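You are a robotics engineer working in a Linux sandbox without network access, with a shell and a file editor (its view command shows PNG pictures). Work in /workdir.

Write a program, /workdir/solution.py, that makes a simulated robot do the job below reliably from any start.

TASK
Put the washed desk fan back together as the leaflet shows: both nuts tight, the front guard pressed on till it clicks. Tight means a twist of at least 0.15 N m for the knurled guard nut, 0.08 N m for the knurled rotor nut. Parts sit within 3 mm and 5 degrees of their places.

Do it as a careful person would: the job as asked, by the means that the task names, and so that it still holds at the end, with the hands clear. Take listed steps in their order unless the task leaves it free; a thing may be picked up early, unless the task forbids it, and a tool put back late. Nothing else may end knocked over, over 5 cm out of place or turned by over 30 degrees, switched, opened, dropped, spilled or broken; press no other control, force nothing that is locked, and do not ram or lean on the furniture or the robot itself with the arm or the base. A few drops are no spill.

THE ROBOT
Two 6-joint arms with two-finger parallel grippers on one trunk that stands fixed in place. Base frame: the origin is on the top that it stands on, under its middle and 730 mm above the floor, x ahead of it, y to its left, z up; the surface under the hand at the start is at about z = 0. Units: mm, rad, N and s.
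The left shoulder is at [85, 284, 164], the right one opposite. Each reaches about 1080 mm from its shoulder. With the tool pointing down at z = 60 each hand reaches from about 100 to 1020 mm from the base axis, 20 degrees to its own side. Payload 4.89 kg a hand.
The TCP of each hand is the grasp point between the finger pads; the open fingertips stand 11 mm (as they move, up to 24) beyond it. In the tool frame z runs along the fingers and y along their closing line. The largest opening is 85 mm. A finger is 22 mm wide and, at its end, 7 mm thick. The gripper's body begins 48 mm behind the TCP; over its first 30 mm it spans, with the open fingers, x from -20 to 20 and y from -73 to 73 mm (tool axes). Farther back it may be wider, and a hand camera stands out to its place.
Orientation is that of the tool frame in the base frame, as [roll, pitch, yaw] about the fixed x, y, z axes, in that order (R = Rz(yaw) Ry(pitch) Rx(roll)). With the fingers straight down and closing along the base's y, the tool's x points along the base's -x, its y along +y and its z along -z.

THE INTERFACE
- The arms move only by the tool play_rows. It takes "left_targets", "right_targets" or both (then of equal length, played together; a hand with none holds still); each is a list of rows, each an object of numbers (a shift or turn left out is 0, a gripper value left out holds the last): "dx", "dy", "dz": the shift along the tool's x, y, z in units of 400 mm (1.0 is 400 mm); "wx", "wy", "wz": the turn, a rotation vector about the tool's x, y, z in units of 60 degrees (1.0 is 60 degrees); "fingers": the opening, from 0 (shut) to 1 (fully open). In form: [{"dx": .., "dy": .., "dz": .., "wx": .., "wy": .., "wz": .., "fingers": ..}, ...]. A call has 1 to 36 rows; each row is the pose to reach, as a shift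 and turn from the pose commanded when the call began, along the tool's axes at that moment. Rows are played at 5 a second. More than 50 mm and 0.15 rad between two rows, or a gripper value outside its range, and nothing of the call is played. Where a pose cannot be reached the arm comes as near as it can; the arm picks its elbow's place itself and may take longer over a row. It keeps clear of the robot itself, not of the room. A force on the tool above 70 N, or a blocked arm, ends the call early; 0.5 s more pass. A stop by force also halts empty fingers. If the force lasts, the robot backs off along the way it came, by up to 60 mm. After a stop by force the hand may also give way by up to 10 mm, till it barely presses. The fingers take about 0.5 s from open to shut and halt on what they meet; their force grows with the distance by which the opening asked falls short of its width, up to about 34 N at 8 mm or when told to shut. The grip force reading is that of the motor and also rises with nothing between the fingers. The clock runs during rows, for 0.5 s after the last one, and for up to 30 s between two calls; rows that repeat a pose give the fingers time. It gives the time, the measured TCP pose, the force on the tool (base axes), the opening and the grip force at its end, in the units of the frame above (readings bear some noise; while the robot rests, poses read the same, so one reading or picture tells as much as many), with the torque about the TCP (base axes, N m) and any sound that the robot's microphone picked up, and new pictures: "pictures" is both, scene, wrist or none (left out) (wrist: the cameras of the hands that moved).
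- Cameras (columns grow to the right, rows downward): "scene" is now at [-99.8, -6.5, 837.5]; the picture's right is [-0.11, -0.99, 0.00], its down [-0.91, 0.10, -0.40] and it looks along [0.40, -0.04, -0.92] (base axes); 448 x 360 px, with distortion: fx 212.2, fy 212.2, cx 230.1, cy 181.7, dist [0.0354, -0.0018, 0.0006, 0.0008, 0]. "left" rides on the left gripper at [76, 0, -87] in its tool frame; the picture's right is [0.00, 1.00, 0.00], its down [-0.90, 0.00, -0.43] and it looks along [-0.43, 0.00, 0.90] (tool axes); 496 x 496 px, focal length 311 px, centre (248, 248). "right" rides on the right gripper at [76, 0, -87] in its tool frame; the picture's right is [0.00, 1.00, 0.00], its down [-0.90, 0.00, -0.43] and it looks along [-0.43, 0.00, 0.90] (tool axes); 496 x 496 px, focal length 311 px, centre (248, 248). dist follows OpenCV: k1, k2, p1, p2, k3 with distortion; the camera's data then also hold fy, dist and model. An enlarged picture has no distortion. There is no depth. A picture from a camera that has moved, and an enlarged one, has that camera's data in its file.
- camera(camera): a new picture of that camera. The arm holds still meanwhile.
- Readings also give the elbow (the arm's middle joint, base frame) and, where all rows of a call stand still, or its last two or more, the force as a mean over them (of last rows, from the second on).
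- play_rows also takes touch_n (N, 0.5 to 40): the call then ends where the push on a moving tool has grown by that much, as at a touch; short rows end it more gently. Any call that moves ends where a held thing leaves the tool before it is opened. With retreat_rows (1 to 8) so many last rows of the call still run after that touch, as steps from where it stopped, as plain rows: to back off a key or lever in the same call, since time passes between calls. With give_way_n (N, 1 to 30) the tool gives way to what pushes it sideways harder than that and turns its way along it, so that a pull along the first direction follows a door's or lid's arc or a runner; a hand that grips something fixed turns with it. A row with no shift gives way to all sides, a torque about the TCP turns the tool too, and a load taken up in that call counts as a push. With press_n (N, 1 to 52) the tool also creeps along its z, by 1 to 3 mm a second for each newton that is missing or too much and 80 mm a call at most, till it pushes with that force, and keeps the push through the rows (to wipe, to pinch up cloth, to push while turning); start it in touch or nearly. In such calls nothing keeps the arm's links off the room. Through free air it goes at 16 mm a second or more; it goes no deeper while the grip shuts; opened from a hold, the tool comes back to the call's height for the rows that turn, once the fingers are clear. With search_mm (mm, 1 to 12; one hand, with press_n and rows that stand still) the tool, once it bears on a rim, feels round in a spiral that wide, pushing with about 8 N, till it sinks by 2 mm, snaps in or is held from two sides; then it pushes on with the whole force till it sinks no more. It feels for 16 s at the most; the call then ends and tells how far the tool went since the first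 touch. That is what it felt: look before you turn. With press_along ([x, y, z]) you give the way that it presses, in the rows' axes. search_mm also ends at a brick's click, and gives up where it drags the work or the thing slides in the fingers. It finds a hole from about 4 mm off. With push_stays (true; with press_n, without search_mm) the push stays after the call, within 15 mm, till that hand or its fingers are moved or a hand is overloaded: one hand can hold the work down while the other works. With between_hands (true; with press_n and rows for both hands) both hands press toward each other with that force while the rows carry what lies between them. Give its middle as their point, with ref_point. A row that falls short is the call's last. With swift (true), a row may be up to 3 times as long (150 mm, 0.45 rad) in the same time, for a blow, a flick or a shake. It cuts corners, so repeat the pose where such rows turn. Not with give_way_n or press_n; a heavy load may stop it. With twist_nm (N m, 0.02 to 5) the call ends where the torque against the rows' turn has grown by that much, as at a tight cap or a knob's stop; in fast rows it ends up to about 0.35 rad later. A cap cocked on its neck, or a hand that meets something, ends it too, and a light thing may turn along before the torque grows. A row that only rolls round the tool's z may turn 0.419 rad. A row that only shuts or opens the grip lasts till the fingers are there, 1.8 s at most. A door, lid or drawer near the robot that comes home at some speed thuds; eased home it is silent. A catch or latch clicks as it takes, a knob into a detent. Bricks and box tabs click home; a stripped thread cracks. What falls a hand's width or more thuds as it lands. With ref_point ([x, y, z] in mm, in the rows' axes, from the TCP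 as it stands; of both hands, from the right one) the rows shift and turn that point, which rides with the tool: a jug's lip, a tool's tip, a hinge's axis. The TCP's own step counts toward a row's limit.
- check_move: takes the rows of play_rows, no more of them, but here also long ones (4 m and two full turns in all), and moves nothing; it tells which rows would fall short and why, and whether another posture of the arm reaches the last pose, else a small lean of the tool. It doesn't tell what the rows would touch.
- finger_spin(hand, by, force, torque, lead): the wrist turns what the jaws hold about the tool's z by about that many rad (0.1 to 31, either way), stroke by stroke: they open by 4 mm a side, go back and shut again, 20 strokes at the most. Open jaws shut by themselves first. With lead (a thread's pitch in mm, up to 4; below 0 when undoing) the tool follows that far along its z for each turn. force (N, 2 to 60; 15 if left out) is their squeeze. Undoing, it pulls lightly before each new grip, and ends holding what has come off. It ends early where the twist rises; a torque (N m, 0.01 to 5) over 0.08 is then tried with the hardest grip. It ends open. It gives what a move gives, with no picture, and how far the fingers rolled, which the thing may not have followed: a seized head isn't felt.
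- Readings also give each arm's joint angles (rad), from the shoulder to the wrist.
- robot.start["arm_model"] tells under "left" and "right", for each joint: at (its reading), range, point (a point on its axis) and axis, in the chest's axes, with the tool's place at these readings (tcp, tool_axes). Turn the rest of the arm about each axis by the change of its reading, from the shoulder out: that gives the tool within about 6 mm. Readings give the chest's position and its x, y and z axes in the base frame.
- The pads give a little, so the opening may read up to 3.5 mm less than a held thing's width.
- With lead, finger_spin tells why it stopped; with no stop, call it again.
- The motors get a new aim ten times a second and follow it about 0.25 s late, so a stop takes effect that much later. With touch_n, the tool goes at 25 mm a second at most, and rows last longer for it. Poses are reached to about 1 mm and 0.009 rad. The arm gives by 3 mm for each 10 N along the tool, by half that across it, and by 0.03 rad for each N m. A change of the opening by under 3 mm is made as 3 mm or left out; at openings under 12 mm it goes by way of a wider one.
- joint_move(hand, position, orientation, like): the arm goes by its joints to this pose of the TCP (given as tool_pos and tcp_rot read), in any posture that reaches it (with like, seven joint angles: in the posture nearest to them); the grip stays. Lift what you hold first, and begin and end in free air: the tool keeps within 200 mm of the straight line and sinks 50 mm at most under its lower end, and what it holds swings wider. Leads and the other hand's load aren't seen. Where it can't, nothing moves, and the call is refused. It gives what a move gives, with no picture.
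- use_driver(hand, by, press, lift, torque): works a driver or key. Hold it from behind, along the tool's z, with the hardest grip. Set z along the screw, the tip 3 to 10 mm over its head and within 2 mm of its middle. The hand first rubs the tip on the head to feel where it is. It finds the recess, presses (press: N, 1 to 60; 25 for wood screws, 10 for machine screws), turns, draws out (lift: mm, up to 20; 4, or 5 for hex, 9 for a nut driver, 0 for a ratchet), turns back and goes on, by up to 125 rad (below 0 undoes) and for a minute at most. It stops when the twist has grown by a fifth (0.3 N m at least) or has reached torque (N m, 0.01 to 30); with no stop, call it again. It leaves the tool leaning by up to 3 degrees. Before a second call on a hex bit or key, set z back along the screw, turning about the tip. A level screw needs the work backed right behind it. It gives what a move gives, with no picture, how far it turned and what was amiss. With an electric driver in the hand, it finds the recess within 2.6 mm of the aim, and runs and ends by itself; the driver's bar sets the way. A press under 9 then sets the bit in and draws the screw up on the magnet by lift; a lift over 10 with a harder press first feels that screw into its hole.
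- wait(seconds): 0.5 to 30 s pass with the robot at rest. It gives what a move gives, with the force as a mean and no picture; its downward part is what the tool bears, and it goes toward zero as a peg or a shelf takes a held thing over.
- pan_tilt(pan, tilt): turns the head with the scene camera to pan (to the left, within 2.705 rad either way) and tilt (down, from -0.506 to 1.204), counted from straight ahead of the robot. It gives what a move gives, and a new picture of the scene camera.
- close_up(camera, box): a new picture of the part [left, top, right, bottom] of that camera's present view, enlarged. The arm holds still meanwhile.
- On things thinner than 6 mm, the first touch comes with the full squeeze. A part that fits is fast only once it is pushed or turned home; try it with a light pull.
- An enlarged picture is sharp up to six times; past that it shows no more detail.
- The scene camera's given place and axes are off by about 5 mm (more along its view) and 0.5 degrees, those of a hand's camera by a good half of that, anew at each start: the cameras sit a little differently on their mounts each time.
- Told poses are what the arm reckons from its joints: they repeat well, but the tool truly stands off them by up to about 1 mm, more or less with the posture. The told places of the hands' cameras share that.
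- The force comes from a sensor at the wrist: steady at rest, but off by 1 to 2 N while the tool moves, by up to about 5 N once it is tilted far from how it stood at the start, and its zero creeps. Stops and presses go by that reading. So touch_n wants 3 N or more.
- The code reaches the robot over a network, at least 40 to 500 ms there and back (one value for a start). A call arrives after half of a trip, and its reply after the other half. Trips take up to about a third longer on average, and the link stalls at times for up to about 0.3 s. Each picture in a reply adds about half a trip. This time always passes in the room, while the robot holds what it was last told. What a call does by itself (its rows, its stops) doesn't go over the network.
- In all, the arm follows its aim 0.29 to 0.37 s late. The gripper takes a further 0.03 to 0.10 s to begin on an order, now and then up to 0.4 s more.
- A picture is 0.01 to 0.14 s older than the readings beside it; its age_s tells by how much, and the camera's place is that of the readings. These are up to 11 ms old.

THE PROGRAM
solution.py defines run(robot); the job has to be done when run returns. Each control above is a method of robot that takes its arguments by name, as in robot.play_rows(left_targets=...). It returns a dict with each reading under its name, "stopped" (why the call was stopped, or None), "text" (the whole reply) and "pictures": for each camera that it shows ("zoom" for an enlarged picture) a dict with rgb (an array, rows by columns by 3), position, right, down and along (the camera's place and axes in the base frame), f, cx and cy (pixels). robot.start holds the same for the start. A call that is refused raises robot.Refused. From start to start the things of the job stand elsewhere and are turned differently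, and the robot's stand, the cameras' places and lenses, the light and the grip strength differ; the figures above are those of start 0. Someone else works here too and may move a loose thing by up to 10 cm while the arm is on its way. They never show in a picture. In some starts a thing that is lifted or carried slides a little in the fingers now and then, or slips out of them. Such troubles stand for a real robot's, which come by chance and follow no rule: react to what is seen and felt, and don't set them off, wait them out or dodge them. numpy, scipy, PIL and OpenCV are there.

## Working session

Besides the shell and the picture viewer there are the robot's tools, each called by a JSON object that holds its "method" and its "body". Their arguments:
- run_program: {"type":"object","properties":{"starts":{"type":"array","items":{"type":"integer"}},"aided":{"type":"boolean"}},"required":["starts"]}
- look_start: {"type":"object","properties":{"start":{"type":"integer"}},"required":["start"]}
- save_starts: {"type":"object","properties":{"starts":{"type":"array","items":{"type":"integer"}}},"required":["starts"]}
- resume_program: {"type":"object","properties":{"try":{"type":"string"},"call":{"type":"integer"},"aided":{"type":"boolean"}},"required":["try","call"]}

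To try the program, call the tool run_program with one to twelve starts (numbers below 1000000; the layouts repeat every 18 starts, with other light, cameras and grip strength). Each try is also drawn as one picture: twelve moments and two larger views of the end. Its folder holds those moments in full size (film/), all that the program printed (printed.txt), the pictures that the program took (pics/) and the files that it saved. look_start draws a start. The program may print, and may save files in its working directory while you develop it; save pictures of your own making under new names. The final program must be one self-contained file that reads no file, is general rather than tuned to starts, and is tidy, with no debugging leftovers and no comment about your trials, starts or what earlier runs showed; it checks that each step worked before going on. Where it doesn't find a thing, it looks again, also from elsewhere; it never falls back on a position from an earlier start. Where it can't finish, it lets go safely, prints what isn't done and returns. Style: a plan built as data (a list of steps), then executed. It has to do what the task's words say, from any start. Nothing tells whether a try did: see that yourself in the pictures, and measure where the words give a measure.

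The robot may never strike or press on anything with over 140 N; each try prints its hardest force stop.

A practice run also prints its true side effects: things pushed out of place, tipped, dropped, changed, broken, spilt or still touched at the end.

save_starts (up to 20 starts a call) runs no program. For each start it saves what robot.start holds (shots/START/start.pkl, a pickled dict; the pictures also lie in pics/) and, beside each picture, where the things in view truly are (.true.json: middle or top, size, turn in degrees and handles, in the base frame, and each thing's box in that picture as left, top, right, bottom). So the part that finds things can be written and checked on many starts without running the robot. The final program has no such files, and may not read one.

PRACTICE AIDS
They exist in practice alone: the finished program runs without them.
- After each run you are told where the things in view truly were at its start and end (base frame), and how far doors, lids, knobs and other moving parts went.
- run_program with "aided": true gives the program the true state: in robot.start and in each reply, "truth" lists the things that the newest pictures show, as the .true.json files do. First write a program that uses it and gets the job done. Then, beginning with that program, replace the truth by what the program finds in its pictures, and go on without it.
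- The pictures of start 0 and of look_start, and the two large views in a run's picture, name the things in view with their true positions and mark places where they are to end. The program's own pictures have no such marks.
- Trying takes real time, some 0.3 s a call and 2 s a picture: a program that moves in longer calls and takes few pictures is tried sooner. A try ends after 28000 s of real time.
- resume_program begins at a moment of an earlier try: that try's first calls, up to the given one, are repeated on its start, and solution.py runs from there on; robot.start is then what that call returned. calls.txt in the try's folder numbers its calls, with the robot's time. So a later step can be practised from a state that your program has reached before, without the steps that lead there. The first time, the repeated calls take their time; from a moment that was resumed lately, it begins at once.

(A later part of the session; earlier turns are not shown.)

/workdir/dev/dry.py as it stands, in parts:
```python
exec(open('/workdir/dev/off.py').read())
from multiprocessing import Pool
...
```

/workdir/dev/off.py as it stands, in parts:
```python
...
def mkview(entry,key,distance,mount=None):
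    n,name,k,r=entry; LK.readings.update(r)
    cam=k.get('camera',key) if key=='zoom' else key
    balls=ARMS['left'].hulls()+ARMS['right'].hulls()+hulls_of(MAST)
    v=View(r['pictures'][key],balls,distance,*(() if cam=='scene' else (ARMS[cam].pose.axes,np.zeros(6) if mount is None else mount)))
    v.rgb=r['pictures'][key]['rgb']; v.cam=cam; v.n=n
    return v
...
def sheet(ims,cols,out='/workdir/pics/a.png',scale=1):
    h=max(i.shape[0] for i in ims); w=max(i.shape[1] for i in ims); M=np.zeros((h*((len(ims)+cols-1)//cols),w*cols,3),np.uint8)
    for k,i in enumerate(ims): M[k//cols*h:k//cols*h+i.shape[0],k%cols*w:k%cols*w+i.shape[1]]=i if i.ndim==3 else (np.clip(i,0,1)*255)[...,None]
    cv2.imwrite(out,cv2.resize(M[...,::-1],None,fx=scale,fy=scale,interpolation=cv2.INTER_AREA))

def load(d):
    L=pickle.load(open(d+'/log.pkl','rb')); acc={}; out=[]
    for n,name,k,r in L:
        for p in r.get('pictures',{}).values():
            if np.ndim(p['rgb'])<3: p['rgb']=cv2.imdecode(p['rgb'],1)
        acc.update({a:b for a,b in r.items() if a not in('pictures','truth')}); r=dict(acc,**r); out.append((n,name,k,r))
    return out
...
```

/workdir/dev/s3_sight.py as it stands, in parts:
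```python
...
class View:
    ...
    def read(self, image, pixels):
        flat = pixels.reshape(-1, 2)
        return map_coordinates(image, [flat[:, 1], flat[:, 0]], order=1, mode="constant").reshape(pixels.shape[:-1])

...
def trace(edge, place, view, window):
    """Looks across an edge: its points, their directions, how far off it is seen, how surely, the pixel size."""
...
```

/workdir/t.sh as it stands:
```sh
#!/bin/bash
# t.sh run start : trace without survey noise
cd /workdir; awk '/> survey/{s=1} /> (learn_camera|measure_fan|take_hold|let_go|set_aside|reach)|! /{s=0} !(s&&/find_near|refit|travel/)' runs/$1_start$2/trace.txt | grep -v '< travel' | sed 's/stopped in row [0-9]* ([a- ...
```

{"method": "run_program", "body": {"starts": [56,57,58,60,62,63,64,65], "aided": true}}

```text
start 56: the program ran to its end; ended at 1141 s after 850 calls; force stops 0; side effects: none; picture: runs/032_start56/film.png
truly, at the start (base frame, mm): desk fan stand middle [323.0, 64.0, 83.0], turned -90.0 degrees; white back guard middle [290.0, 245.0, 20.0], turned -87.0 degrees; fan rotor middle [382.0, -373.0, 13.0], turned -24.0 degrees; knurled rotor nut middle [370.0, 433.0, 10.0], turned -60.0 degrees; blue front guard middle [328.0, -142.0, 30.0], turned -114.0 degrees; leaflet middle [525.0, 265.0, 133.0], turned -89.0 degrees; domino middle [595.0, -80.0, 4.0], turned -122.0 degrees; domino middle [600.0, -150.0, 4.0], turned -69.0 degrees; domino middle [655.0, -135.0, 4.0], turned -104.0 degrees; domino middle [650.0, -65.0, 4.0], turned -82.0 degrees; domino middle [580.0, -215.0, 4.0], turned 10.0 degrees; domino middle [640.0, -195.0, 4.0], turned -20.0 degrees; domino middle [655.0, -260.0, 4.0], turned 5.0 degrees; pack of cards middle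 [630.0, -330.0, 10.0], turned -78.0 degrees; harmonica middle [540.0, -365.0, 11.0], turned -98.0 degrees; nail brush middle [595.0, 555.0, 17.0], turned -10.0 degrees
truly, at the end (base frame, mm): desk fan stand middle [323.0, 64.0, 83.0], turned -90.0 degrees; white back guard middle [324.0, 65.0, 125.0], turned -133.0 degrees; fan rotor middle [382.0, -373.0, 13.0], turned -24.0 degrees; knurled guard nut middle [257.0, 83.0, 19.0], turned -154.0 degrees; knurled rotor nut middle [370.0, 433.0, 10.0], turned -60.0 degrees; blue front guard middle [328.0, -142.0, 30.0], turned -114.0 degrees; leaflet middle [525.0, 265.0, 133.0], turned -89.0 degrees
guard nut: forced drop over
guard nut: the left arm has no clear way
guard nut: the left arm has no clear way
guard nut: the fingers do not get round the guard nut
guard nut: the left arm has no clear way
guard nut: the left arm has no clear way
guard nut: the fingers do not get round the guard nut
guard nut: the left arm has no clear way
guard nut: the right arm has no clear way
guard nut: the fingers do not get round the guard nut
guard nut: the left arm has no clear way
guard nut: the left arm has no clear way
guard nut: the fingers do not get round the guard nut
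guard nut: the left arm has no clear way
guard nut: the left arm has no clear way
guard nut: the left arm has no clear way
Not done: guard nut, rotor, rotor nut, front guard
sim time 1141.4 calls 850

start 57: the program ran to its end; ended at 1268 s after 570 calls; force stops 0; side effects: none; picture: runs/032_start57/film.png
truly, at the start (base frame, mm): desk fan stand middle [215.0, 7.0, 83.0], turned -88.0 degrees; white back guard middle [272.0, 208.0, 20.0], turned -90.0 degrees; fan rotor middle [214.0, -400.0, 13.0], turned -101.0 degrees; knurled guard nut middle [112.0, 230.0, 7.0], turned -118.0 degrees; knurled rotor nut middle [293.0, 381.0, 10.0], turned -19.0 degrees; blue front guard middle [307.0, -182.0, 30.0], turned -90.0 degrees; leaflet middle [485.0, 160.0, 133.0], turned -92.0 degrees; domino middle [605.0, -310.0, 4.0], turned 5.0 degrees; domino middle [530.0, -265.0, 4.0], turned 10.0 degrees; domino middle [590.0, -245.0, 4.0], turned -20.0 degrees; pack of cards middle [580.0, -380.0, 10.0], turned -78.0 degrees; domino middle [550.0, -200.0, 4.0], turned -69.0 degrees; domino middle [605.0, -185.0, 4.0], turned -104.0 degrees; harmonica middle [490.0, -415.0, 11.0], turned -98.0 degrees; succulent middle [575.0, -500.0, 53.0], turned -90.0 degrees; domino middle [545.0, -130.0, 4.0], turned -122.0 degrees
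truly, at the end (base frame, mm): desk fan stand middle [212.0, 12.0, 83.0], turned -90.0 degrees; white back guard middle [212.0, 12.0, 125.0], turned -137.0 degrees; fan rotor middle [218.0, 10.0, 140.0], turned -11.0 degrees; knurled guard nut middle [212.0, 12.0, 114.0], turned -147.0 degrees; knurled rotor nut middle [212.0, 12.0, 163.0], turned -80.0 degrees; blue front guard middle [212.0, 12.0, 168.0], turned -60.0 degrees; leaflet middle [485.0, 160.0, 133.0], turned -92.0 degrees
guard nut: the left arm fell short
rotor nut: the left arm fell short
The fan is together.
sim time 1267.8 calls 570

start 58: the program ran to its end; ended at 1359 s after 677 calls; force stops 0; side effects: none; picture: runs/032_start58/film.png
truly, at the start (base frame, mm): desk fan stand middle [209.0, -51.0, 83.0], turned 174.0 degrees; white back guard middle [195.0, 150.0, 20.0], turned -75.0 degrees; fan rotor middle [224.0, -460.0, 13.0], turned -41.0 degrees; knurled guard nut middle [250.0, 327.0, 7.0], turned -81.0 degrees; knurled rotor nut middle [361.0, 295.0, 10.0], turned -147.0 degrees; blue front guard middle [260.0, -247.0, 30.0], turned -87.0 degrees; domino middle [530.0, -315.0, 4.0], turned 10.0 degrees; pack of cards middle [580.0, -430.0, 10.0], turned -78.0 degrees; harmonica middle [490.0, -465.0, 11.0], turned -98.0 degrees; domino middle [605.0, -360.0, 4.0], turned 5.0 degrees; domino middle [590.0, -295.0, 4.0], turned -20.0 degrees; domino middle [550.0, -250.0, 4.0], turned -69.0 degrees; leaflet middle [506.0, 199.0, 133.0], turned -90.0 degrees; domino middle [605.0, -235.0, 4.0], turned -104.0 degrees; succulent middle [575.0, -550.0, 53.0], turned -90.0 degrees; domino middle [545.0, -180.0, 4.0], turned -122.0 degrees
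truly, at the end (base frame, mm): desk fan stand middle [204.0, -44.0, 83.0], turned 174.0 degrees; white back guard middle [204.0, -44.0, 125.0], turned -9.0 degrees; fan rotor middle [208.0, -40.0, 140.0], turned 49.0 degrees; knurled guard nut middle [204.0, -44.0, 114.0], turned -85.0 degrees; knurled rotor nut middle [204.0, -44.0, 163.0], turned 171.0 degrees; blue front guard middle [204.0, -44.0, 168.0], turned -52.0 degrees; leaflet middle [506.0, 199.0, 133.0], turned -90.0 degrees
guard nut: forced drop over
guard nut: the fingers do not get round the guard nut
rotor nut: forced drop tumble
front guard: the front guard left the fingers
The fan is together.
sim time 1358.6 calls 677

start 60: the program ran to its end; ended at 1099 s after 527 calls; force stops 0; side effects: none; picture: runs/032_start60/film.png
truly, at the start (base frame, mm): desk fan stand middle [233.0, -25.0, 83.0], turned -87.0 degrees; white back guard middle [265.0, 150.0, 20.0], turned -90.0 degrees; fan rotor middle [375.0, -504.0, 13.0], turned 89.0 degrees; knurled guard nut middle [221.0, 308.0, 7.0], turned 63.0 degrees; knurled rotor nut middle [300.0, 351.0, 10.0], turned -90.0 degrees; blue front guard middle [292.0, -280.0, 30.0], turned -91.0 degrees; leaflet middle [490.0, 172.0, 133.0], turned -91.0 degrees; succulent middle [575.0, -550.0, 53.0], turned -90.0 degrees; pack of cards middle [580.0, -430.0, 10.0], turned -78.0 degrees; harmonica middle [490.0, -465.0, 11.0], turned -98.0 degrees; domino middle [605.0, -360.0, 4.0], turned 5.0 degrees; domino middle [530.0, -315.0, 4.0], turned 10.0 degrees; domino middle [590.0, -295.0, 4.0], turned -20.0 degrees; domino middle [550.0, -250.0, 4.0], turned -69.0 degrees; domino middle [605.0, -235.0, 4.0], turned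 -104.0 degrees; domino middle [545.0, -180.0, 4.0], turned -122.0 degrees
truly, at the end (base frame, mm): desk fan stand middle [228.0, -21.0, 83.0], turned -87.0 degrees; white back guard middle [228.0, -21.0, 125.0], turned -121.0 degrees; fan rotor middle [221.0, -21.0, 140.0], turned 179.0 degrees; knurled guard nut middle [228.0, -21.0, 114.0], turned -166.0 degrees; knurled rotor nut middle [228.0, -21.0, 163.0], turned -160.0 degrees; blue front guard middle [228.0, -21.0, 168.0], turned -46.0 degrees; leaflet middle [490.0, 172.0, 133.0], turned -91.0 degrees
guard nut: forced drop over
rotor nut: forced drop tumble
The fan is together.
sim time 1099.3 calls 527

start 62: the program ran to its end; ended at 985 s after 613 calls; force stops 0; side effects: none; picture: runs/032_start62/film.png
truly, at the start (base frame, mm): desk fan stand middle [292.0, 114.0, 83.0], turned -67.0 degrees; white back guard middle [265.0, 300.0, 20.0], turned -90.0 degrees; fan rotor middle [213.0, -330.0, 13.0], turned 24.0 degrees; knurled guard nut middle [185.0, 459.0, 7.0], turned -139.0 degrees; knurled rotor nut middle [330.0, 425.0, 10.0], turned -122.0 degrees; blue front guard middle [202.0, -99.0, 30.0], turned -98.0 degrees; leaflet middle [512.0, 326.0, 133.0], turned -88.0 degrees; domino middle [550.0, -100.0, 4.0], turned -69.0 degrees; domino middle [530.0, -165.0, 4.0], turned 10.0 degrees; domino middle [590.0, -145.0, 4.0], turned -20.0 degrees; domino middle [605.0, -85.0, 4.0], turned -104.0 degrees; domino middle [545.0, -30.0, 4.0], turned -122.0 degrees; domino middle [605.0, -210.0, 4.0], turned 5.0 degrees; domino middle [600.0, -15.0, 4.0], turned -82.0 degrees; pack of cards middle [580.0, -280.0, 10.0], turned -78.0 degrees; harmonica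 middle [490.0, -315.0, 11.0], turned -98.0 degrees
truly, at the end (base frame, mm): desk fan stand middle [292.0, 114.0, 83.0], turned -67.0 degrees; white back guard middle [292.0, 114.0, 125.0], turned -133.0 degrees; fan rotor middle [213.0, -330.0, 13.0], turned 24.0 degrees; knurled guard nut middle [307.0, 155.0, 115.0], turned 135.0 degrees; knurled rotor nut middle [330.0, 425.0, 10.0], turned -122.0 degrees; blue front guard middle [202.0, -99.0, 30.0], turned -98.0 degrees; leaflet middle [512.0, 326.0, 133.0], turned -88.0 degrees; stand fan plug middle [649.0, -590.0, 190.0], turned -90.0 degrees; harmonica middle [490.0, -315.0, 11.0], turned -98.0 degrees
guard nut: forced drop over
guard nut: the guard nut is out of reach
guard nut: the guard nut is out of reach
guard nut: the guard nut is out of reach
guard nut: the guard nut is out of reach
guard nut: the guard nut is out of reach
guard nut: the guard nut is out of reach
guard nut: the guard nut is out of reach
guard nut: the guard nut is out of reach
guard nut: the guard nut is out of reach
guard nut: the guard nut is out of reach
guard nut: the guard nut is out of reach
guard nut: the guard nut is out of reach
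guard nut: the guard nut is out of reach
guard nut: the guard nut is out of reach
guard nut: the guard nut is out of reach
Not done: guard nut, rotor, rotor nut, front guard
sim time 984.7 calls 613

start 63: the program ran to its end; ended at 1531 s after 943 calls; force stops 0; side effects: none; picture: runs/032_start63/film.png
truly, at the start (base frame, mm): desk fan stand middle [359.0, 13.0, 83.0], turned -104.0 degrees; white back guard middle [341.0, 199.0, 20.0], turned -89.0 degrees; fan rotor middle [426.0, -425.0, 13.0], turned -80.0 degrees; knurled guard nut middle [181.0, 294.0, 7.0], turned -95.0 degrees; knurled rotor nut middle [383.0, 398.0, 10.0], turned 125.0 degrees; blue front guard middle [428.0, -197.0, 30.0], turned -103.0 degrees; leaflet middle [625.0, 197.0, 133.0], turned -88.0 degrees; domino middle [650.0, -200.0, 4.0], turned -69.0 degrees; domino middle [630.0, -265.0, 4.0], turned 10.0 degrees; domino middle [645.0, -130.0, 4.0], turned -122.0 degrees; domino middle [690.0, -245.0, 4.0], turned -20.0 degrees; domino middle [705.0, -185.0, 4.0], turned -104.0 degrees; domino middle [700.0, -115.0, 4.0], turned -82.0 degrees; domino middle [705.0, -310.0, 4.0], turned 5.0 degrees; harmonica middle [590.0, -415.0, 11.0], turned -98.0 degrees; pack of cards middle [680.0, -380.0, 10.0], turned -78.0 degrees
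truly, at the end (base frame, mm): desk fan stand middle [359.0, 13.0, 83.0], turned -104.0 degrees; white back guard middle [360.0, 13.0, 125.0], turned -115.0 degrees; fan rotor middle [426.0, -425.0, 13.0], turned -80.0 degrees; knurled guard nut middle [174.0, 23.0, 7.0], turned -125.0 degrees; knurled rotor nut middle [383.0, 398.0, 10.0], turned 125.0 degrees; blue front guard middle [428.0, -197.0, 30.0], turned -103.0 degrees
guard nut: forced drop over
guard nut: the guard nut left the fingers
guard nut: the fingers do not get round the guard nut
guard nut: the guard nut is no longer where it was
guard nut: the fingers do not get round the guard nut
guard nut: the fingers do not get round the guard nut
guard nut: the fingers do not get round the guard nut
guard nut: the fingers did not shut on the guard nut
guard nut: the left arm has no clear way
guard nut: the fingers do not get round the guard nut
guard nut: the fingers do not get round the guard nut
guard nut: the fingers did not shut on the guard nut
guard nut: the fingers do not get round the guard nut
guard nut: the fingers did not shut on the guard nut
guard nut: the guard nut is no longer where it was
guard nut: the left arm has no clear way
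Not done: guard nut, rotor, rotor nut, front guard
sim time 1530.8 calls 943

start 64: the program ran to its end; ended at 1353 s after 738 calls; force stops 0; side effects: none; picture: runs/032_start64/film.png
truly, at the start (base frame, mm): desk fan stand middle [208.0, 6.0, 83.0], turned -20.0 degrees; white back guard middle [288.0, 207.0, 20.0], turned -88.0 degrees; fan rotor middle [373.0, -414.0, 13.0], turned -79.0 degrees; knurled rotor nut middle [332.0, 353.0, 10.0], turned 40.0 degrees; blue front guard middle [184.0, -204.0, 30.0], turned -94.0 degrees; leaflet middle [511.0, 231.0, 133.0], turned -84.0 degrees; domino middle [530.0, -265.0, 4.0], turned 10.0 degrees; domino middle [550.0, -200.0, 4.0], turned -69.0 degrees; domino middle [590.0, -245.0, 4.0], turned -20.0 degrees; domino middle [605.0, -310.0, 4.0], turned 5.0 degrees; domino middle [605.0, -185.0, 4.0], turned -104.0 degrees; domino middle [545.0, -130.0, 4.0], turned -122.0 degrees; pack of cards middle [580.0, -380.0, 10.0], turned -78.0 degrees; harmonica middle [490.0, -415.0, 11.0], turned -98.0 degrees; domino middle [600.0, -115.0, 4.0], turned -82.0 degrees; nail brush middle [545.0, 505.0, 17.0], turned -10.0 degrees
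truly, at the end (base frame, mm): desk fan stand middle [205.0, 10.0, 83.0], turned -20.0 degrees; white back guard middle [206.0, 10.0, 125.0], turned -134.0 degrees; fan rotor middle [212.0, 9.0, 140.0], turned -13.0 degrees; knurled guard nut middle [205.0, 10.0, 114.0], turned -127.0 degrees; knurled rotor nut middle [205.0, 10.0, 163.0], turned -47.0 degrees; blue front guard middle [206.0, 10.0, 168.0], turned -63.0 degrees; leaflet middle [511.0, 231.0, 133.0], turned -84.0 degrees; harmonica middle [490.0, -415.0, 11.0], turned -98.0 degrees
guard nut: forced drop over
rotor: the rotor left the fingers
rotor: the left arm has no clear way
rotor: the left arm has no clear way
rotor nut: forced drop over
front guard: the front guard left the fingers
The fan is together.
sim time 1352.5 calls 738

start 65: the program ran to its end; ended at 1600 s after 1029 calls; force stops 0; side effects: none; picture: runs/032_start65/film.png
truly, at the start (base frame, mm): desk fan stand middle [256.0, 64.0, 83.0], turned 177.0 degrees; white back guard middle [185.0, 237.0, 20.0], turned -92.0 degrees; fan rotor middle [299.0, -370.0, 13.0], turned 175.0 degrees; knurled rotor nut middle [267.0, 386.0, 10.0], turned -75.0 degrees; blue front guard middle [172.0, -139.0, 30.0], turned -99.0 degrees; leaflet middle [461.0, 255.0, 133.0], turned -95.0 degrees; domino middle [540.0, -195.0, 4.0], turned -20.0 degrees; domino middle [480.0, -215.0, 4.0], turned 10.0 degrees; domino middle [500.0, -150.0, 4.0], turned -69.0 degrees; domino middle [555.0, -135.0, 4.0], turned -104.0 degrees; domino middle [555.0, -260.0, 4.0], turned 5.0 degrees; pack of cards middle [530.0, -330.0, 10.0], turned -78.0 degrees; domino middle [495.0, -80.0, 4.0], turned -122.0 degrees;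 domino middle [550.0, -65.0, 4.0], turned -82.0 degrees; harmonica middle [440.0, -365.0, 11.0], turned -98.0 degrees; succulent middle [525.0, -450.0, 53.0], turned -90.0 degrees
truly, at the end (base frame, mm): desk fan stand middle [257.0, 62.0, 83.0], turned 177.0 degrees; white back guard middle [257.0, 61.0, 125.0], turned -156.0 degrees; fan rotor middle [299.0, -370.0, 13.0], turned 175.0 degrees; knurled guard nut middle [260.0, 223.0, 24.0], turned 120.0 degrees; knurled rotor nut middle [267.0, 386.0, 10.0], turned -75.0 degrees; blue front guard middle [172.0, -139.0, 30.0], turned -99.0 degrees; leaflet middle [461.0, 255.0, 133.0], turned -95.0 degrees; harmonica middle [440.0, -365.0, 11.0], turned -98.0 degrees; stand fan plug middle [599.0, -640.0, 190.0], turned -90.0 degrees; succulent middle [525.0, -450.0, 53.0], turned -90.0 degrees
guard nut: forced drop over
guard nut: the fingers do not get round the guard nut
guard nut: the fingers do not get round the guard nut
guard nut: the fingers did not shut on the guard nut
guard nut: the left arm has no clear way
guard nut: the fingers did not shut on the guard nut
guard nut: the fingers did not shut on the guard nut
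guard nut: the fingers did not shut on the guard nut
guard nut: the fingers did not shut on the guard nut
guard nut: the fingers did not shut on the guard nut
guard nut: the left arm has no clear way
guard nut: the fingers did not shut on the guard nut
guard nut: the fingers do not get round the guard nut
guard nut: the fingers do not get round the guard nut
guard nut: the fingers did not shut on the guard nut
guard nut: the fingers did not shut on the guard nut
Not done: guard nut, rotor, rotor nut, front guard
sim time 1600.0 calls 1029
```

```bash
cd /workdir; for s in 56 57 58 60 62 63 64 65; do echo "== $s"; grep -E 'DROP|< find_fallen' runs/032_start$s/trace.txt | sed 's/  */ /g' | cut -c1-230 | head -5; done; ./t.sh 032 65 150 | awk '/DROP/{c++} c>=1' | grep -v 'measure_fan\|stand' | head -60
```

```text
== 56
[165 t177] DROP over guard nut [-46.8 12.7 186.8]
[196 t212] < find_fallen guard nut [445.3 146.9 165.7] 85.5deg s0.58 d0.45 | [430.5 149.2 184.9] 98.1deg s0.73 d0.77 T[257. 83. 19.] tilt 35 yaw -154.0 cpu14.2
[241 t277] < find_fallen guard nut [444.3 160.9 173.5] 112.9deg s0.71 d0.39 | [434.1 140.4 181.7] 84.2deg s0.72 d0.42 T[257. 83. 19.] tilt 35 yaw -154.0 cpu14.2
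[284 t339] < find_fallen guard nut [449.4 148. 163.3] 82.2deg s0.60 d0.40 | [267.4 82.1 43.4] 88.7deg s0.37 d0.62 T[257. 83. 19.] tilt 35 yaw -154.0 cpu14.4
[334 t404] < find_fallen guard nut [448.3 154.8 175.3] 99.2deg s0.69 d0.49 | [256. 87.9 43.2] 91.1deg s0.36 d0.60 T[257. 83. 19.] tilt 35 yaw -154.0 cpu14.4
== 57
[208 t311] < find_fallen guard nut [248.9 137.2 161.2] 48.4deg s0.42 d0.35 T[301. 261. 0.] tilt 0 yaw -88.0 cpu6.7
[437 t876] < find_fallen rotor nut T[293. 381. 0.] tilt 0 yaw -20.0 
== 58
[163 t216] DROP over guard nut [ 42.3 81.1 171.7]
[194 t258] < find_fallen guard nut [267.1 53.3 1.5] 11.3deg s0.41 d0.39 | [266.8 52. 4.4] 4.2deg s0.42 d0.42 T[268. 53. 0.] tilt 0 yaw -102.0 cpu14.9
[270 t373] < find_fallen guard nut [262.7 51.2 39.1] 149.4deg s0.34 d0.42 | [272.6 55.9 10.3] 43.6deg s0.35 d0.44 T[268. 53. 0.] tilt 0 yaw -102.0 cpu15.2
[464 t879] DROP tumble rotor nut [169.4 345.4 84. ]
[493 t917] < find_fallen rotor nut T[387. 303. 0.] tilt 0 yaw -141.0 
== 60
[164 t201] DROP over guard nut [ 57.6 37.7 189.2]
[196 t243] < find_fallen guard nut [334.9 63.1 0.7] 30.5deg s0.41 d0.36 | [327.7 58.5 14.3] 2.5deg s0.37 d0.43 T[332. 60. 7.] tilt 180 yaw -124.0 cpu15.1
[360 t681] DROP tumble rotor nut [ 67.8 384.2 86.4]
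[390 t722] < find_fallen rotor nut T[288. 391. 0.] tilt 0 yaw -100.0 
== 62
[151 t182] DROP over guard nut [ -0.5 -0. 186.3]
[182 t221] < find_fallen guard nut [307.1 155. 108.2] 0.8deg s0.60 d0.24 | [307. 154.9 108.3] 0.8deg s0.60 d0.24 T[307. 155. 108.] tilt 0 yaw 135.0 cpu16.6
[212 t275] < find_fallen guard nut [307. 155.1 108.4] 1.1deg s0.60 d0.23 | [307. 155.1 108.4] 0.4deg s0.59 d0.23 T[307. 155. 108.] tilt 0 yaw 135.0 cpu16.4
[242 t329] < find_fallen guard nut [307.1 155. 108. ] 0.9deg s0.59 d0.23 | [307.1 155.1 107.6] 1.1deg s0.57 d0.23 T[307. 155. 108.] tilt 0 yaw 135.0 cpu15.3
[272 t381] < find_fallen guard nut [307.3 155. 108.1] 0.4deg s0.60 d0.23 | [307.3 155. 107.9] 0.8deg s0.59 d0.23 T[307. 155. 108.] tilt 0 yaw 135.0 cpu15.3
== 63
[159 t217] DROP over guard nut [-41.6 25.3 185.9]
[192 t265] < find_fallen guard nut [274.3 57.6 4.5] 15.8deg s0.46 d0.39 | [461.3 88.2 204.5] 105.5deg s0.79 d0.50 T[274. 58. 7.] tilt 180 yaw -121.0 cpu14.1
[278 t433] < find_fallen guard nut [465.3 89.3 199.9] 105.6deg s0.80 d0.52 | [483.9 112.7 171.1] 119.1deg s0.70 d0.56 T[174. 23. 7.] tilt 180 yaw -125.0 cpu13.0
[332 t518] < find_fallen guard nut [467.8 106.5 184.4] 129.3deg s0.62 d0.39 | [461.4 87.5 204.4] 104.9deg s0.76 d0.55 T[174. 23. 7.] tilt 180 yaw -125.0 cpu13.2
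[384 t605] < find_fallen guard nut [471. 89.7 197.3] 92.4deg s0.77 d0.52 | [481.3 105.9 170.9] 139.5deg s0.72 d0.58 T[174. 23. 7.] tilt 180 yaw -125.0 cpu12.8
== 64
[172 t196] DROP over guard nut [ 47.6 80. 186.6]
[204 t237] < find_fallen guard nut [269.8 111.6 2.7] 2.2deg s0.49 d0.41 | [269.4 110.5 6.5] 10.8deg s0.38 d0.40 T[270. 113. 0.] tilt 0 yaw -115.0 cpu15.1
[328 t603] < find_fallen rotor [ 74.9 65.8 198.1] 40.4deg s0.83 d0.47 | [ 46.7 98. 158. ] 3.9deg s0.31 d0.60 T[ 377.1 -207.4 0. ] tilt 0 yaw -43.0 
[363 t647] < find_fallen rotor [ 25.3 89.6 174.3] 33.6deg s0.45 d0.51 | [ 37.9 57.1 186. ] 33.8deg s0.48 d0.54 T[ 377.1 -207.4 0. ] tilt 0 yaw -43.0 
[405 t701] < find_fallen rotor [ 323.1 -161.5 81.9] 66.5deg s0.65 d0.44 | [ 30.3 87. 179.6] 41.0deg s0.55 d0.50 T[ 377.1 -207.4 0. ] tilt 0 yaw -43.0 
== 65
[162 t214] DROP over guard nut [ 5.2 24.1 186.6]
[193 t257] < find_fallen guard nut [369.7 170.6 144.1] 64.9deg s0.58 d0.42 | [266.8 157.2 39.7] 174.2deg s0.34 d0.48 T[265. 161. 7.] tilt 180 yaw -7.0 cpu14.7
[250 t348] < find_fallen guard nut [259.7 140.1 48.4] 119.4deg s0.35 d0.46 | [241.1 -54.1 202.9] 100.5deg s0.68 d0.91 T[265. 161. 7.] tilt 180 yaw -7.0 cpu13.8
[381 t594] < find_fallen guard nut [376. 108.4 101.3] 42.0deg s0.40 d0.50 | [357.8 144. 192.6] 93.9deg s0.66 d0.83 T[260. 223. 24.] tilt 90 yaw 120.0 cpu14.5
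[426 t670] < find_fallen guard nut [380.2 99. 125.7] 116.5deg s0.43 d0.55 | [368.1 150.2 179.1] 87.3deg s0.49 d0.71 T[260. 223. 24.] tilt 90 yaw 120.0 cpu15.0
[162 t214] DROP over guard nut [ 5.2 24.1 186.6]
[163 t217] ! travel forced drop over
[163 t217] ! carry forced drop over
[163 t217] ! put_on forced drop over
[163 t217] ! attempt forced drop over
[163 t217] > let_go 
[169 t225] > attempt guard nut
[169 t225] STATE 2
[169 t225] > survey guard nut
[180 t225] > find_on_fan guard nut
[193 t257] < find_fallen guard nut [369.7 170.6 144.1] 64.9deg s0.58 d0.42 | [266.8 157.2 39.7] 174.2deg s0.34 d0.48 T[265. 161. 7.] tilt 180 yaw -7.0
[193 t257] > set_aside guard nut
[193 t257] > take_hold left guard nut
[197 t280] < refit guard nut [385.5 172.4 144.1] 64.9deg s0.69 d0.51 T[265. 161. 7.] tilt 180 yaw -7.0 
[200 t283] < refit guard nut [385.7 172.5 144.1] 64.9deg s0.68 d0.61 T[265. 161. 7.] tilt 180 yaw -7.0 
[202 t286] < refit guard nut [380.1 182.7 144.1] 64.9deg s0.56 d0.39 T[265. 161. 7.] tilt 180 yaw -7.0 
[206 t291] < refit guard nut [382.6 170.5 144.1] 64.9deg s0.61 d0.45 T[265. 161. 7.] tilt 180 yaw -7.0 
[209 t294] < refit guard nut [382.5 169.7 144.1] 64.9deg s0.60 d0.70 T[265. 161. 7.] tilt 180 yaw -7.0 
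[211 t297] < refit guard nut [378.9 182.6 144.1] 64.9deg s0.61 d0.45 T[265. 161. 7.] tilt 180 yaw -7.0 
[215 t301] < refit guard nut [379.7 170.8 144.1] 64.9deg s0.67 d0.42 T[265. 161. 7.] tilt 180 yaw -7.0 
[218 t304] < refit guard nut [380.7 171.5 144.1] 64.9deg s0.63 d0.82 T[265. 161. 7.] tilt 180 yaw -7.0 
[218 t304] ! take_hold the fingers do not get round the guard nut
[218 t304] ! set_aside the fingers do not get round the guard nut
[218 t304] ! attempt the fingers do not get round the guard nut
[218 t304] > let_go 
[224 t312] > attempt guard nut
[224 t312] STATE 3
[224 t312] > survey guard nut
[236 t312] > find_on_fan guard nut
[250 t348] < find_fallen guard nut [259.7 140.1 48.4] 119.4deg s0.35 d0.46 | [241.1 -54.1 202.9] 100.5deg s0.68 d0.91 T[265. 161. 7.] tilt 180 yaw -7.
[250 t348] > set_aside guard nut
[250 t348] > take_hold left guard nut
[254 t368] < refit guard nut [254.2 152.8 48.4] 119.4deg s0.22 d0.38 T[265. 161. 7.] tilt 180 yaw -7.0 
[259 t379] < refit guard nut [266.2 160.6 13. ] 180.0deg s0.55 (next 0.54 0deg) d0.37 T[265. 161. 7.] tilt 180 yaw -7.0 cpu2.4
[263 t392] < refit guard nut [266.5 160.5 13. ] 180.0deg s0.64 (next 0.53 0deg) d0.33 T[265. 161. 7.] tilt 180 yaw -7.0 cpu2.2
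[265 t397] < refit guard nut [266.4 160.9 13. ] 180.0deg s0.63 (next 0.56 0deg) d0.44 T[265. 161. 7.] tilt 180 yaw -7.0 cpu2.0
[269 t405] > lift left
[271 t407] < find_near guard nut [278.5 182.7 38.2] 179.4deg s0.64 d0.13 T[277. 182. 31.] tilt 180 yaw -8.0
[271 t407] < measure_load in hand [-3.1 -0.6 15. ] [-40.7 -0.2] open 47.7 
[271 t407] > put_down left
[271 t407] > carry left [266.4 160.9 0. ] 35
[275 t416] < find_near guard nut [269.3 168.3 58.1] 91.6deg s0.87 d0.07 T[267. 161. 58.] tilt 90 yaw 164.0
[275 t416] < measure_load in hand [-1.6 0.2 14.2] [-39.3 1.9] open 47.7 
[277 t421] stop TOUCH [270.9 178.4 32.5] [-0.4, 1.6, 3.6] yaw 71.9
[277 t421] > release left guard nut [268.3 167.3 24. ] 90.0deg
[289 t438] > take_hold left guard nut
[294 t450] < refit guard nut [285.6 148.2 24. ] 90.0deg s0.64 (next 0.48 0deg) d0.19 T[287. 154. 24.] tilt 90 yaw 165.0 cpu2.2
[297 t455] < refit guard nut [285.6 149.6 24. ] 90.0deg s0.74 (next 0.73 90deg) d0.18 T[287. 154. 24.] tilt 90 yaw 165.0 cpu2.4
[301 t465] < refit guard nut [289.3 159.7 24. ] 90.0deg s0.62 (next 0.56 90deg) d0.47 T[287. 154. 24.] tilt 90 yaw 165.0 cpu2.5
[305 t478] < refit guard nut [289. 159.6 24. ] 90.0deg s0.64 (next 0.57 90deg) d0.40 T[287. 154. 24.] tilt 90 yaw 165.0 cpu2.4
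[307 t484] < refit guard nut [288.9 159.5 24. ] 90.0deg s0.64 (next 0.58 90deg) d0.24 T[287. 154. 24.] tilt 90 yaw 165.0 cpu2.5
[311 t493] > lift left
[313 t494] < find_near guard nut [291.4 167.4 54.8] 91.4deg s0.75 d0.17 T[290. 163. 56.] tilt 90 yaw 166.0
[313 t494] < measure_load in hand [-2.8 0.5 12.7] [-54.5 -0.1] open 46.2 
[313 t494] > put_down left
[313 t494] > carry left [260. 220. 0.] 35
[316 t499] < find_near guard nut [263.1 222.5 57.4] 91.1deg s0.80 d0.26 T[259. 221. 59.] tilt 90 yaw 120.0
[316 t499] < measure_load in hand [-4.9 -0.2 14.7] [-54.1 -0.2] open 46.2 
[318 t504] > release left guard nut [265.2 223.3 24. ] 90.0deg
[320 t507] > take_hold left guard nut
```

```bash
cd /workdir; ./t.sh 032 60 150 | awk '/DROP/{c++} c==1' | grep -v 'measure_fan\|stand\|spin' | head -52;  ./t.sh 032 58 150 | awk '/DROP/{c++} c==1' | grep -v 'measure_fan\|stand\|spin' | sed -n 9,40p
```

```text
[164 t201] DROP over guard nut [ 57.6 37.7 189.2]
[165 t203] ! travel forced drop over
[165 t203] ! carry forced drop over
[165 t203] ! put_on forced drop over
[165 t203] ! attempt forced drop over
[165 t203] > let_go 
[171 t211] > attempt guard nut
[171 t211] STATE 2
[171 t211] > survey guard nut
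[183 t211] > find_on_fan guard nut
[196 t243] < find_fallen guard nut [334.9 63.1 0.7] 30.5deg s0.41 d0.36 | [327.7 58.5 14.3] 2.5deg s0.37 d0.43 T[332. 60. 7.] tilt 180 yaw -124.0 cpu1
[209 t278] > take_hold left guard nut
[214 t290] < refit guard nut [333.9 62.8 0.7] 30.5deg s0.25 d0.51 T[332. 60. 7.] tilt 180 yaw -124.0 
[218 t293] < refit guard nut [331.7 59.3 0. ] 0.0deg s0.54 (next 0.51 180deg) d0.25 T[332. 60. 7.] tilt 180 yaw -124.0 cpu2.4
[220 t298] < refit guard nut [332.1 59.5 0. ] 0.0deg s0.61 (next 0.53 180deg) d0.41 T[332. 60. 7.] tilt 180 yaw -124.0 cpu2.4
[224 t306] > lift left
[226 t307] < find_near guard nut [335.8 63.7 34.5] 1.4deg s0.49 d0.27 T[336. 64. 41.] tilt 180 yaw -124.0
[226 t307] < measure_load in hand [ 1.7 0.1 25. ] [-9.4 -0.1] open 47.2 
[226 t307] > put_on left guard nut
[226 t307] > carry left [232.6 -25. 115. ] 187
[229 t311] < find_near guard nut [232.2 -25.1 187. ] 1.7deg s0.66 d0.23 T[233. -25. 193.] tilt 180 yaw -154.0
[229 t311] < measure_load in hand [ 1.5 -0.3 25. ] [-9.3 -0.1] open 47.2 
[232 t316] < find_near guard nut [233.5 -24.7 128. ] 0.8deg s0.57 d0.32 T[233. -25. 134.] tilt 180 yaw -154.0
[232 t316] < measure_load in hand [ 1.1 0. 25. ] [-9.3 -0.1] open 47.2 
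[235 t320] > lower left guard nut
[236 t322] stop TOUCH [235. -24.1 140. ] [-0.9, -0.5, 0.4] yaw 17.0
[237 t322] < find_near guard nut [232. -24.7 115.1] 1.9deg s0.58 d0.42 T[233. -25. 122.] tilt 180 yaw -153.0
[237 t322] < measure_load in hand [ 1.1 -0.2 25. ] [-9.3 -0.1] open 47.2 
[237 t322] > screw_down left guard nut
[254 t528] > tighten left guard nut 0.15 12
[256 t535] stop stopped in row 13 (left hand): the torque grew by the amount asked; th [230. -23.1 133.7] [0.2, -0.6, 0.1] yaw 117.8
[257 t536] stop stopped in row 6 (left hand): the torque grew by the amount asked; the [230. -23.2 133.6] [0.0, -0.5, -0.1] yaw 117.0
[258 t538] > release left guard nut [230. -23.2 108. ] 0.0deg
[260 t540] > check left guard nut
[268 t553] < find_near guard nut [229.4 -21.6 109.4] 1.2deg s0.57 d0.19 T[230. -22. 114.] tilt 180 yaw -166.0
[268 t553] > attempt rotor
[268 t553] STATE 3
[268 t553] > survey rotor
[290 t579] > take_hold right rotor
[294 t587] < refit rotor [ 375.2 -511.9 0. ] 0.0deg s0.85 d0.54 T[ 374.9 -510.7 0. ] tilt 0 yaw 89.0 
[296 t590] < refit rotor [ 375.1 -511.6 0. ] 0.0deg s0.88 d0.53 T[ 374.9 -510.7 0. ] tilt 0 yaw 89.0 
[300 t596] > lift right
[302 t597] < find_near rotor [ 374.8 -510.6 35.4] 0.5deg s0.89 d0.51 T[ 374.9 -510.7 35. ] tilt 0 yaw 89.0
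[302 t597] < measure_load in hand [ 0.9 -0.2 40.8] [0.1 0. ] open 35.6 
[302 t597] > put_on right rotor
[302 t597] > carry right [229.8 -22.9 127. ] 187
[306 t606] < find_near rotor [228.7 -24. 187.1] 0.7deg s0.83 d0.56 T[228.7 -23.1 187. ] tilt 0 yaw 179.0
[306 t606] < measure_load in hand [ 1.7 -0.7 40.8] [0.1 0. ] open 35.6 
[309 t609] < find_near rotor [229.9 -23.5 170.6] 0.5deg s0.85 d0.57 T[229.7 -23.1 171. ] tilt 0 yaw 179.0
[309 t609] < measure_load in hand [ 1.7 -0.6 40.8] [0.1 0. ] open 35.6 
[312 t613] > lower right rotor
[313 t619] stop stopped in row 23 (right hand): the force on the tool changed by as mu [230. -21.5 167.7] [0.0, -0.7, 0.2] yaw -126.3
[170 t228] STATE 2
[170 t228] > survey guard nut
[181 t228] > find_on_fan guard nut
[194 t258] < find_fallen guard nut [267.1 53.3 1.5] 11.3deg s0.41 d0.39 | [266.8 52. 4.4] 4.2deg s0.42 d0.42 T[268. 53. 0.] tilt 0 yaw -102.0 cpu14.9
[207 t295] > take_hold left guard nut
[212 t305] < refit guard nut [267.5 54. 1.5] 11.3deg s0.49 d0.31 T[268. 53. 0.] tilt 0 yaw -102.0 
[213 t307] stop TOUCH [276.6 50.5 57. ] [0.5, 0.2, 0.6] yaw 70.5
[217 t310] < refit guard nut [267.4 54.2 1.5] 11.3deg s0.47 d0.35 T[268. 53. 0.] tilt 0 yaw -102.0 
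[218 t312] stop TOUCH [278.7 52.6 56.5] [0.5, 0.6, 1.0] yaw 62.1
[222 t315] < refit guard nut [267.6 54.1 1.5] 11.3deg s0.47 d0.35 T[268. 53. 0.] tilt 0 yaw -102.0 
[223 t317] stop TOUCH [278.4 52.2 57.2] [1.1, 0.4, 0.3] yaw 63.6
[227 t320] < refit guard nut [267.5 53.9 1.5] 11.3deg s0.47 d0.35 T[268. 53. 0.] tilt 0 yaw -102.0 
[228 t322] stop TOUCH [279.1 52.9 55.7] [1.7, 0.9, 1.2] yaw 63.0
[232 t324] < refit guard nut [267.4 54.2 1.5] 11.3deg s0.48 d0.36 T[268. 53. 0.] tilt 0 yaw -102.0 
[233 t326] stop TOUCH [278.7 51.8 55.9] [1.1, 0.5, 1.3] yaw 63.6
[237 t329] < refit guard nut [267.4 54.1 1.5] 11.3deg s0.46 d0.35 T[268. 53. 0.] tilt 0 yaw -102.0 
[238 t331] stop TOUCH [278.8 52.2 56.2] [1.1, 0.1, 0.4] yaw 64.0
[239 t332] ! take_hold the fingers do not get round the guard nut
[239 t332] ! attempt the fingers do not get round the guard nut
[239 t332] > let_go 
[246 t343] > attempt guard nut
[246 t343] STATE 3
[246 t343] > survey guard nut
[257 t343] > find_on_fan guard nut
[270 t373] < find_fallen guard nut [262.7 51.2 39.1] 149.4deg s0.34 d0.42 | [272.6 55.9 10.3] 43.6deg s0.35 d0.44 T[268. 53. 0.] tilt 0 yaw -102.0 cpu
[270 t373] > set_aside guard nut
[273 t394] > take_hold left guard nut
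[278 t401] < refit guard nut [265.5 62.9 39.1] 149.4deg s0.30 d0.28 T[268. 53. 0.] tilt 0 yaw -102.0 
[283 t411] < refit guard nut [267.9 53.1 0. ] 0.0deg s0.78 (next 0.47 180deg) d0.36 T[268. 53. 0.] tilt 0 yaw -102.0 cpu2.2
[285 t416] < refit guard nut [267.5 52.8 0. ] 0.0deg s0.76 (next 0.43 180deg) d0.63 T[268. 53. 0.] tilt 0 yaw -102.0 cpu2.2
[288 t423] > lift left
[290 t425] < find_near guard nut [272.6 56.7 35.1] 0.1deg s0.77 d0.36 T[273. 56. 35.] tilt 0 yaw -101.0
```

```bash
cd /workdir; cat > dev/t45.py <<'E'
exec(open('/workdir/dev/off.py').read())
import re
ims=[]
for s in (65,60,63,58):
    d=f'/workdir/runs/032_start{s}'; L=load(d); k=0
    for l in open(d+'/trace.txt'):
        m=re.match(r'\[(\d+) .*< refit guard nut .*next.*tilt (\d+)',l)
        if m and L[int(m.group(1))-1][3].get('pictures') and 'take_hold' in L[int(m.group(1))-1][2]['tag']:
            n=int(m.group(1)); k+=1
            if k>8 or (s!=65 and k>4) : continue
            im=cv2.resize(list(L[n-1][3]['pictures'].values())[0]['rgb'],(320,320)); im=(np.clip(im/255.*1.8,0,1)**.8*255).astype(np.uint8)
            cv2.putText(im,f'{s}:{n} t{m.group(2)}',(4,16),0,.6,(255,255,0),2); ims.append(im)
sheet(ims,5)
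E
python3 dev/t45.py
```

```text
(no output)
```

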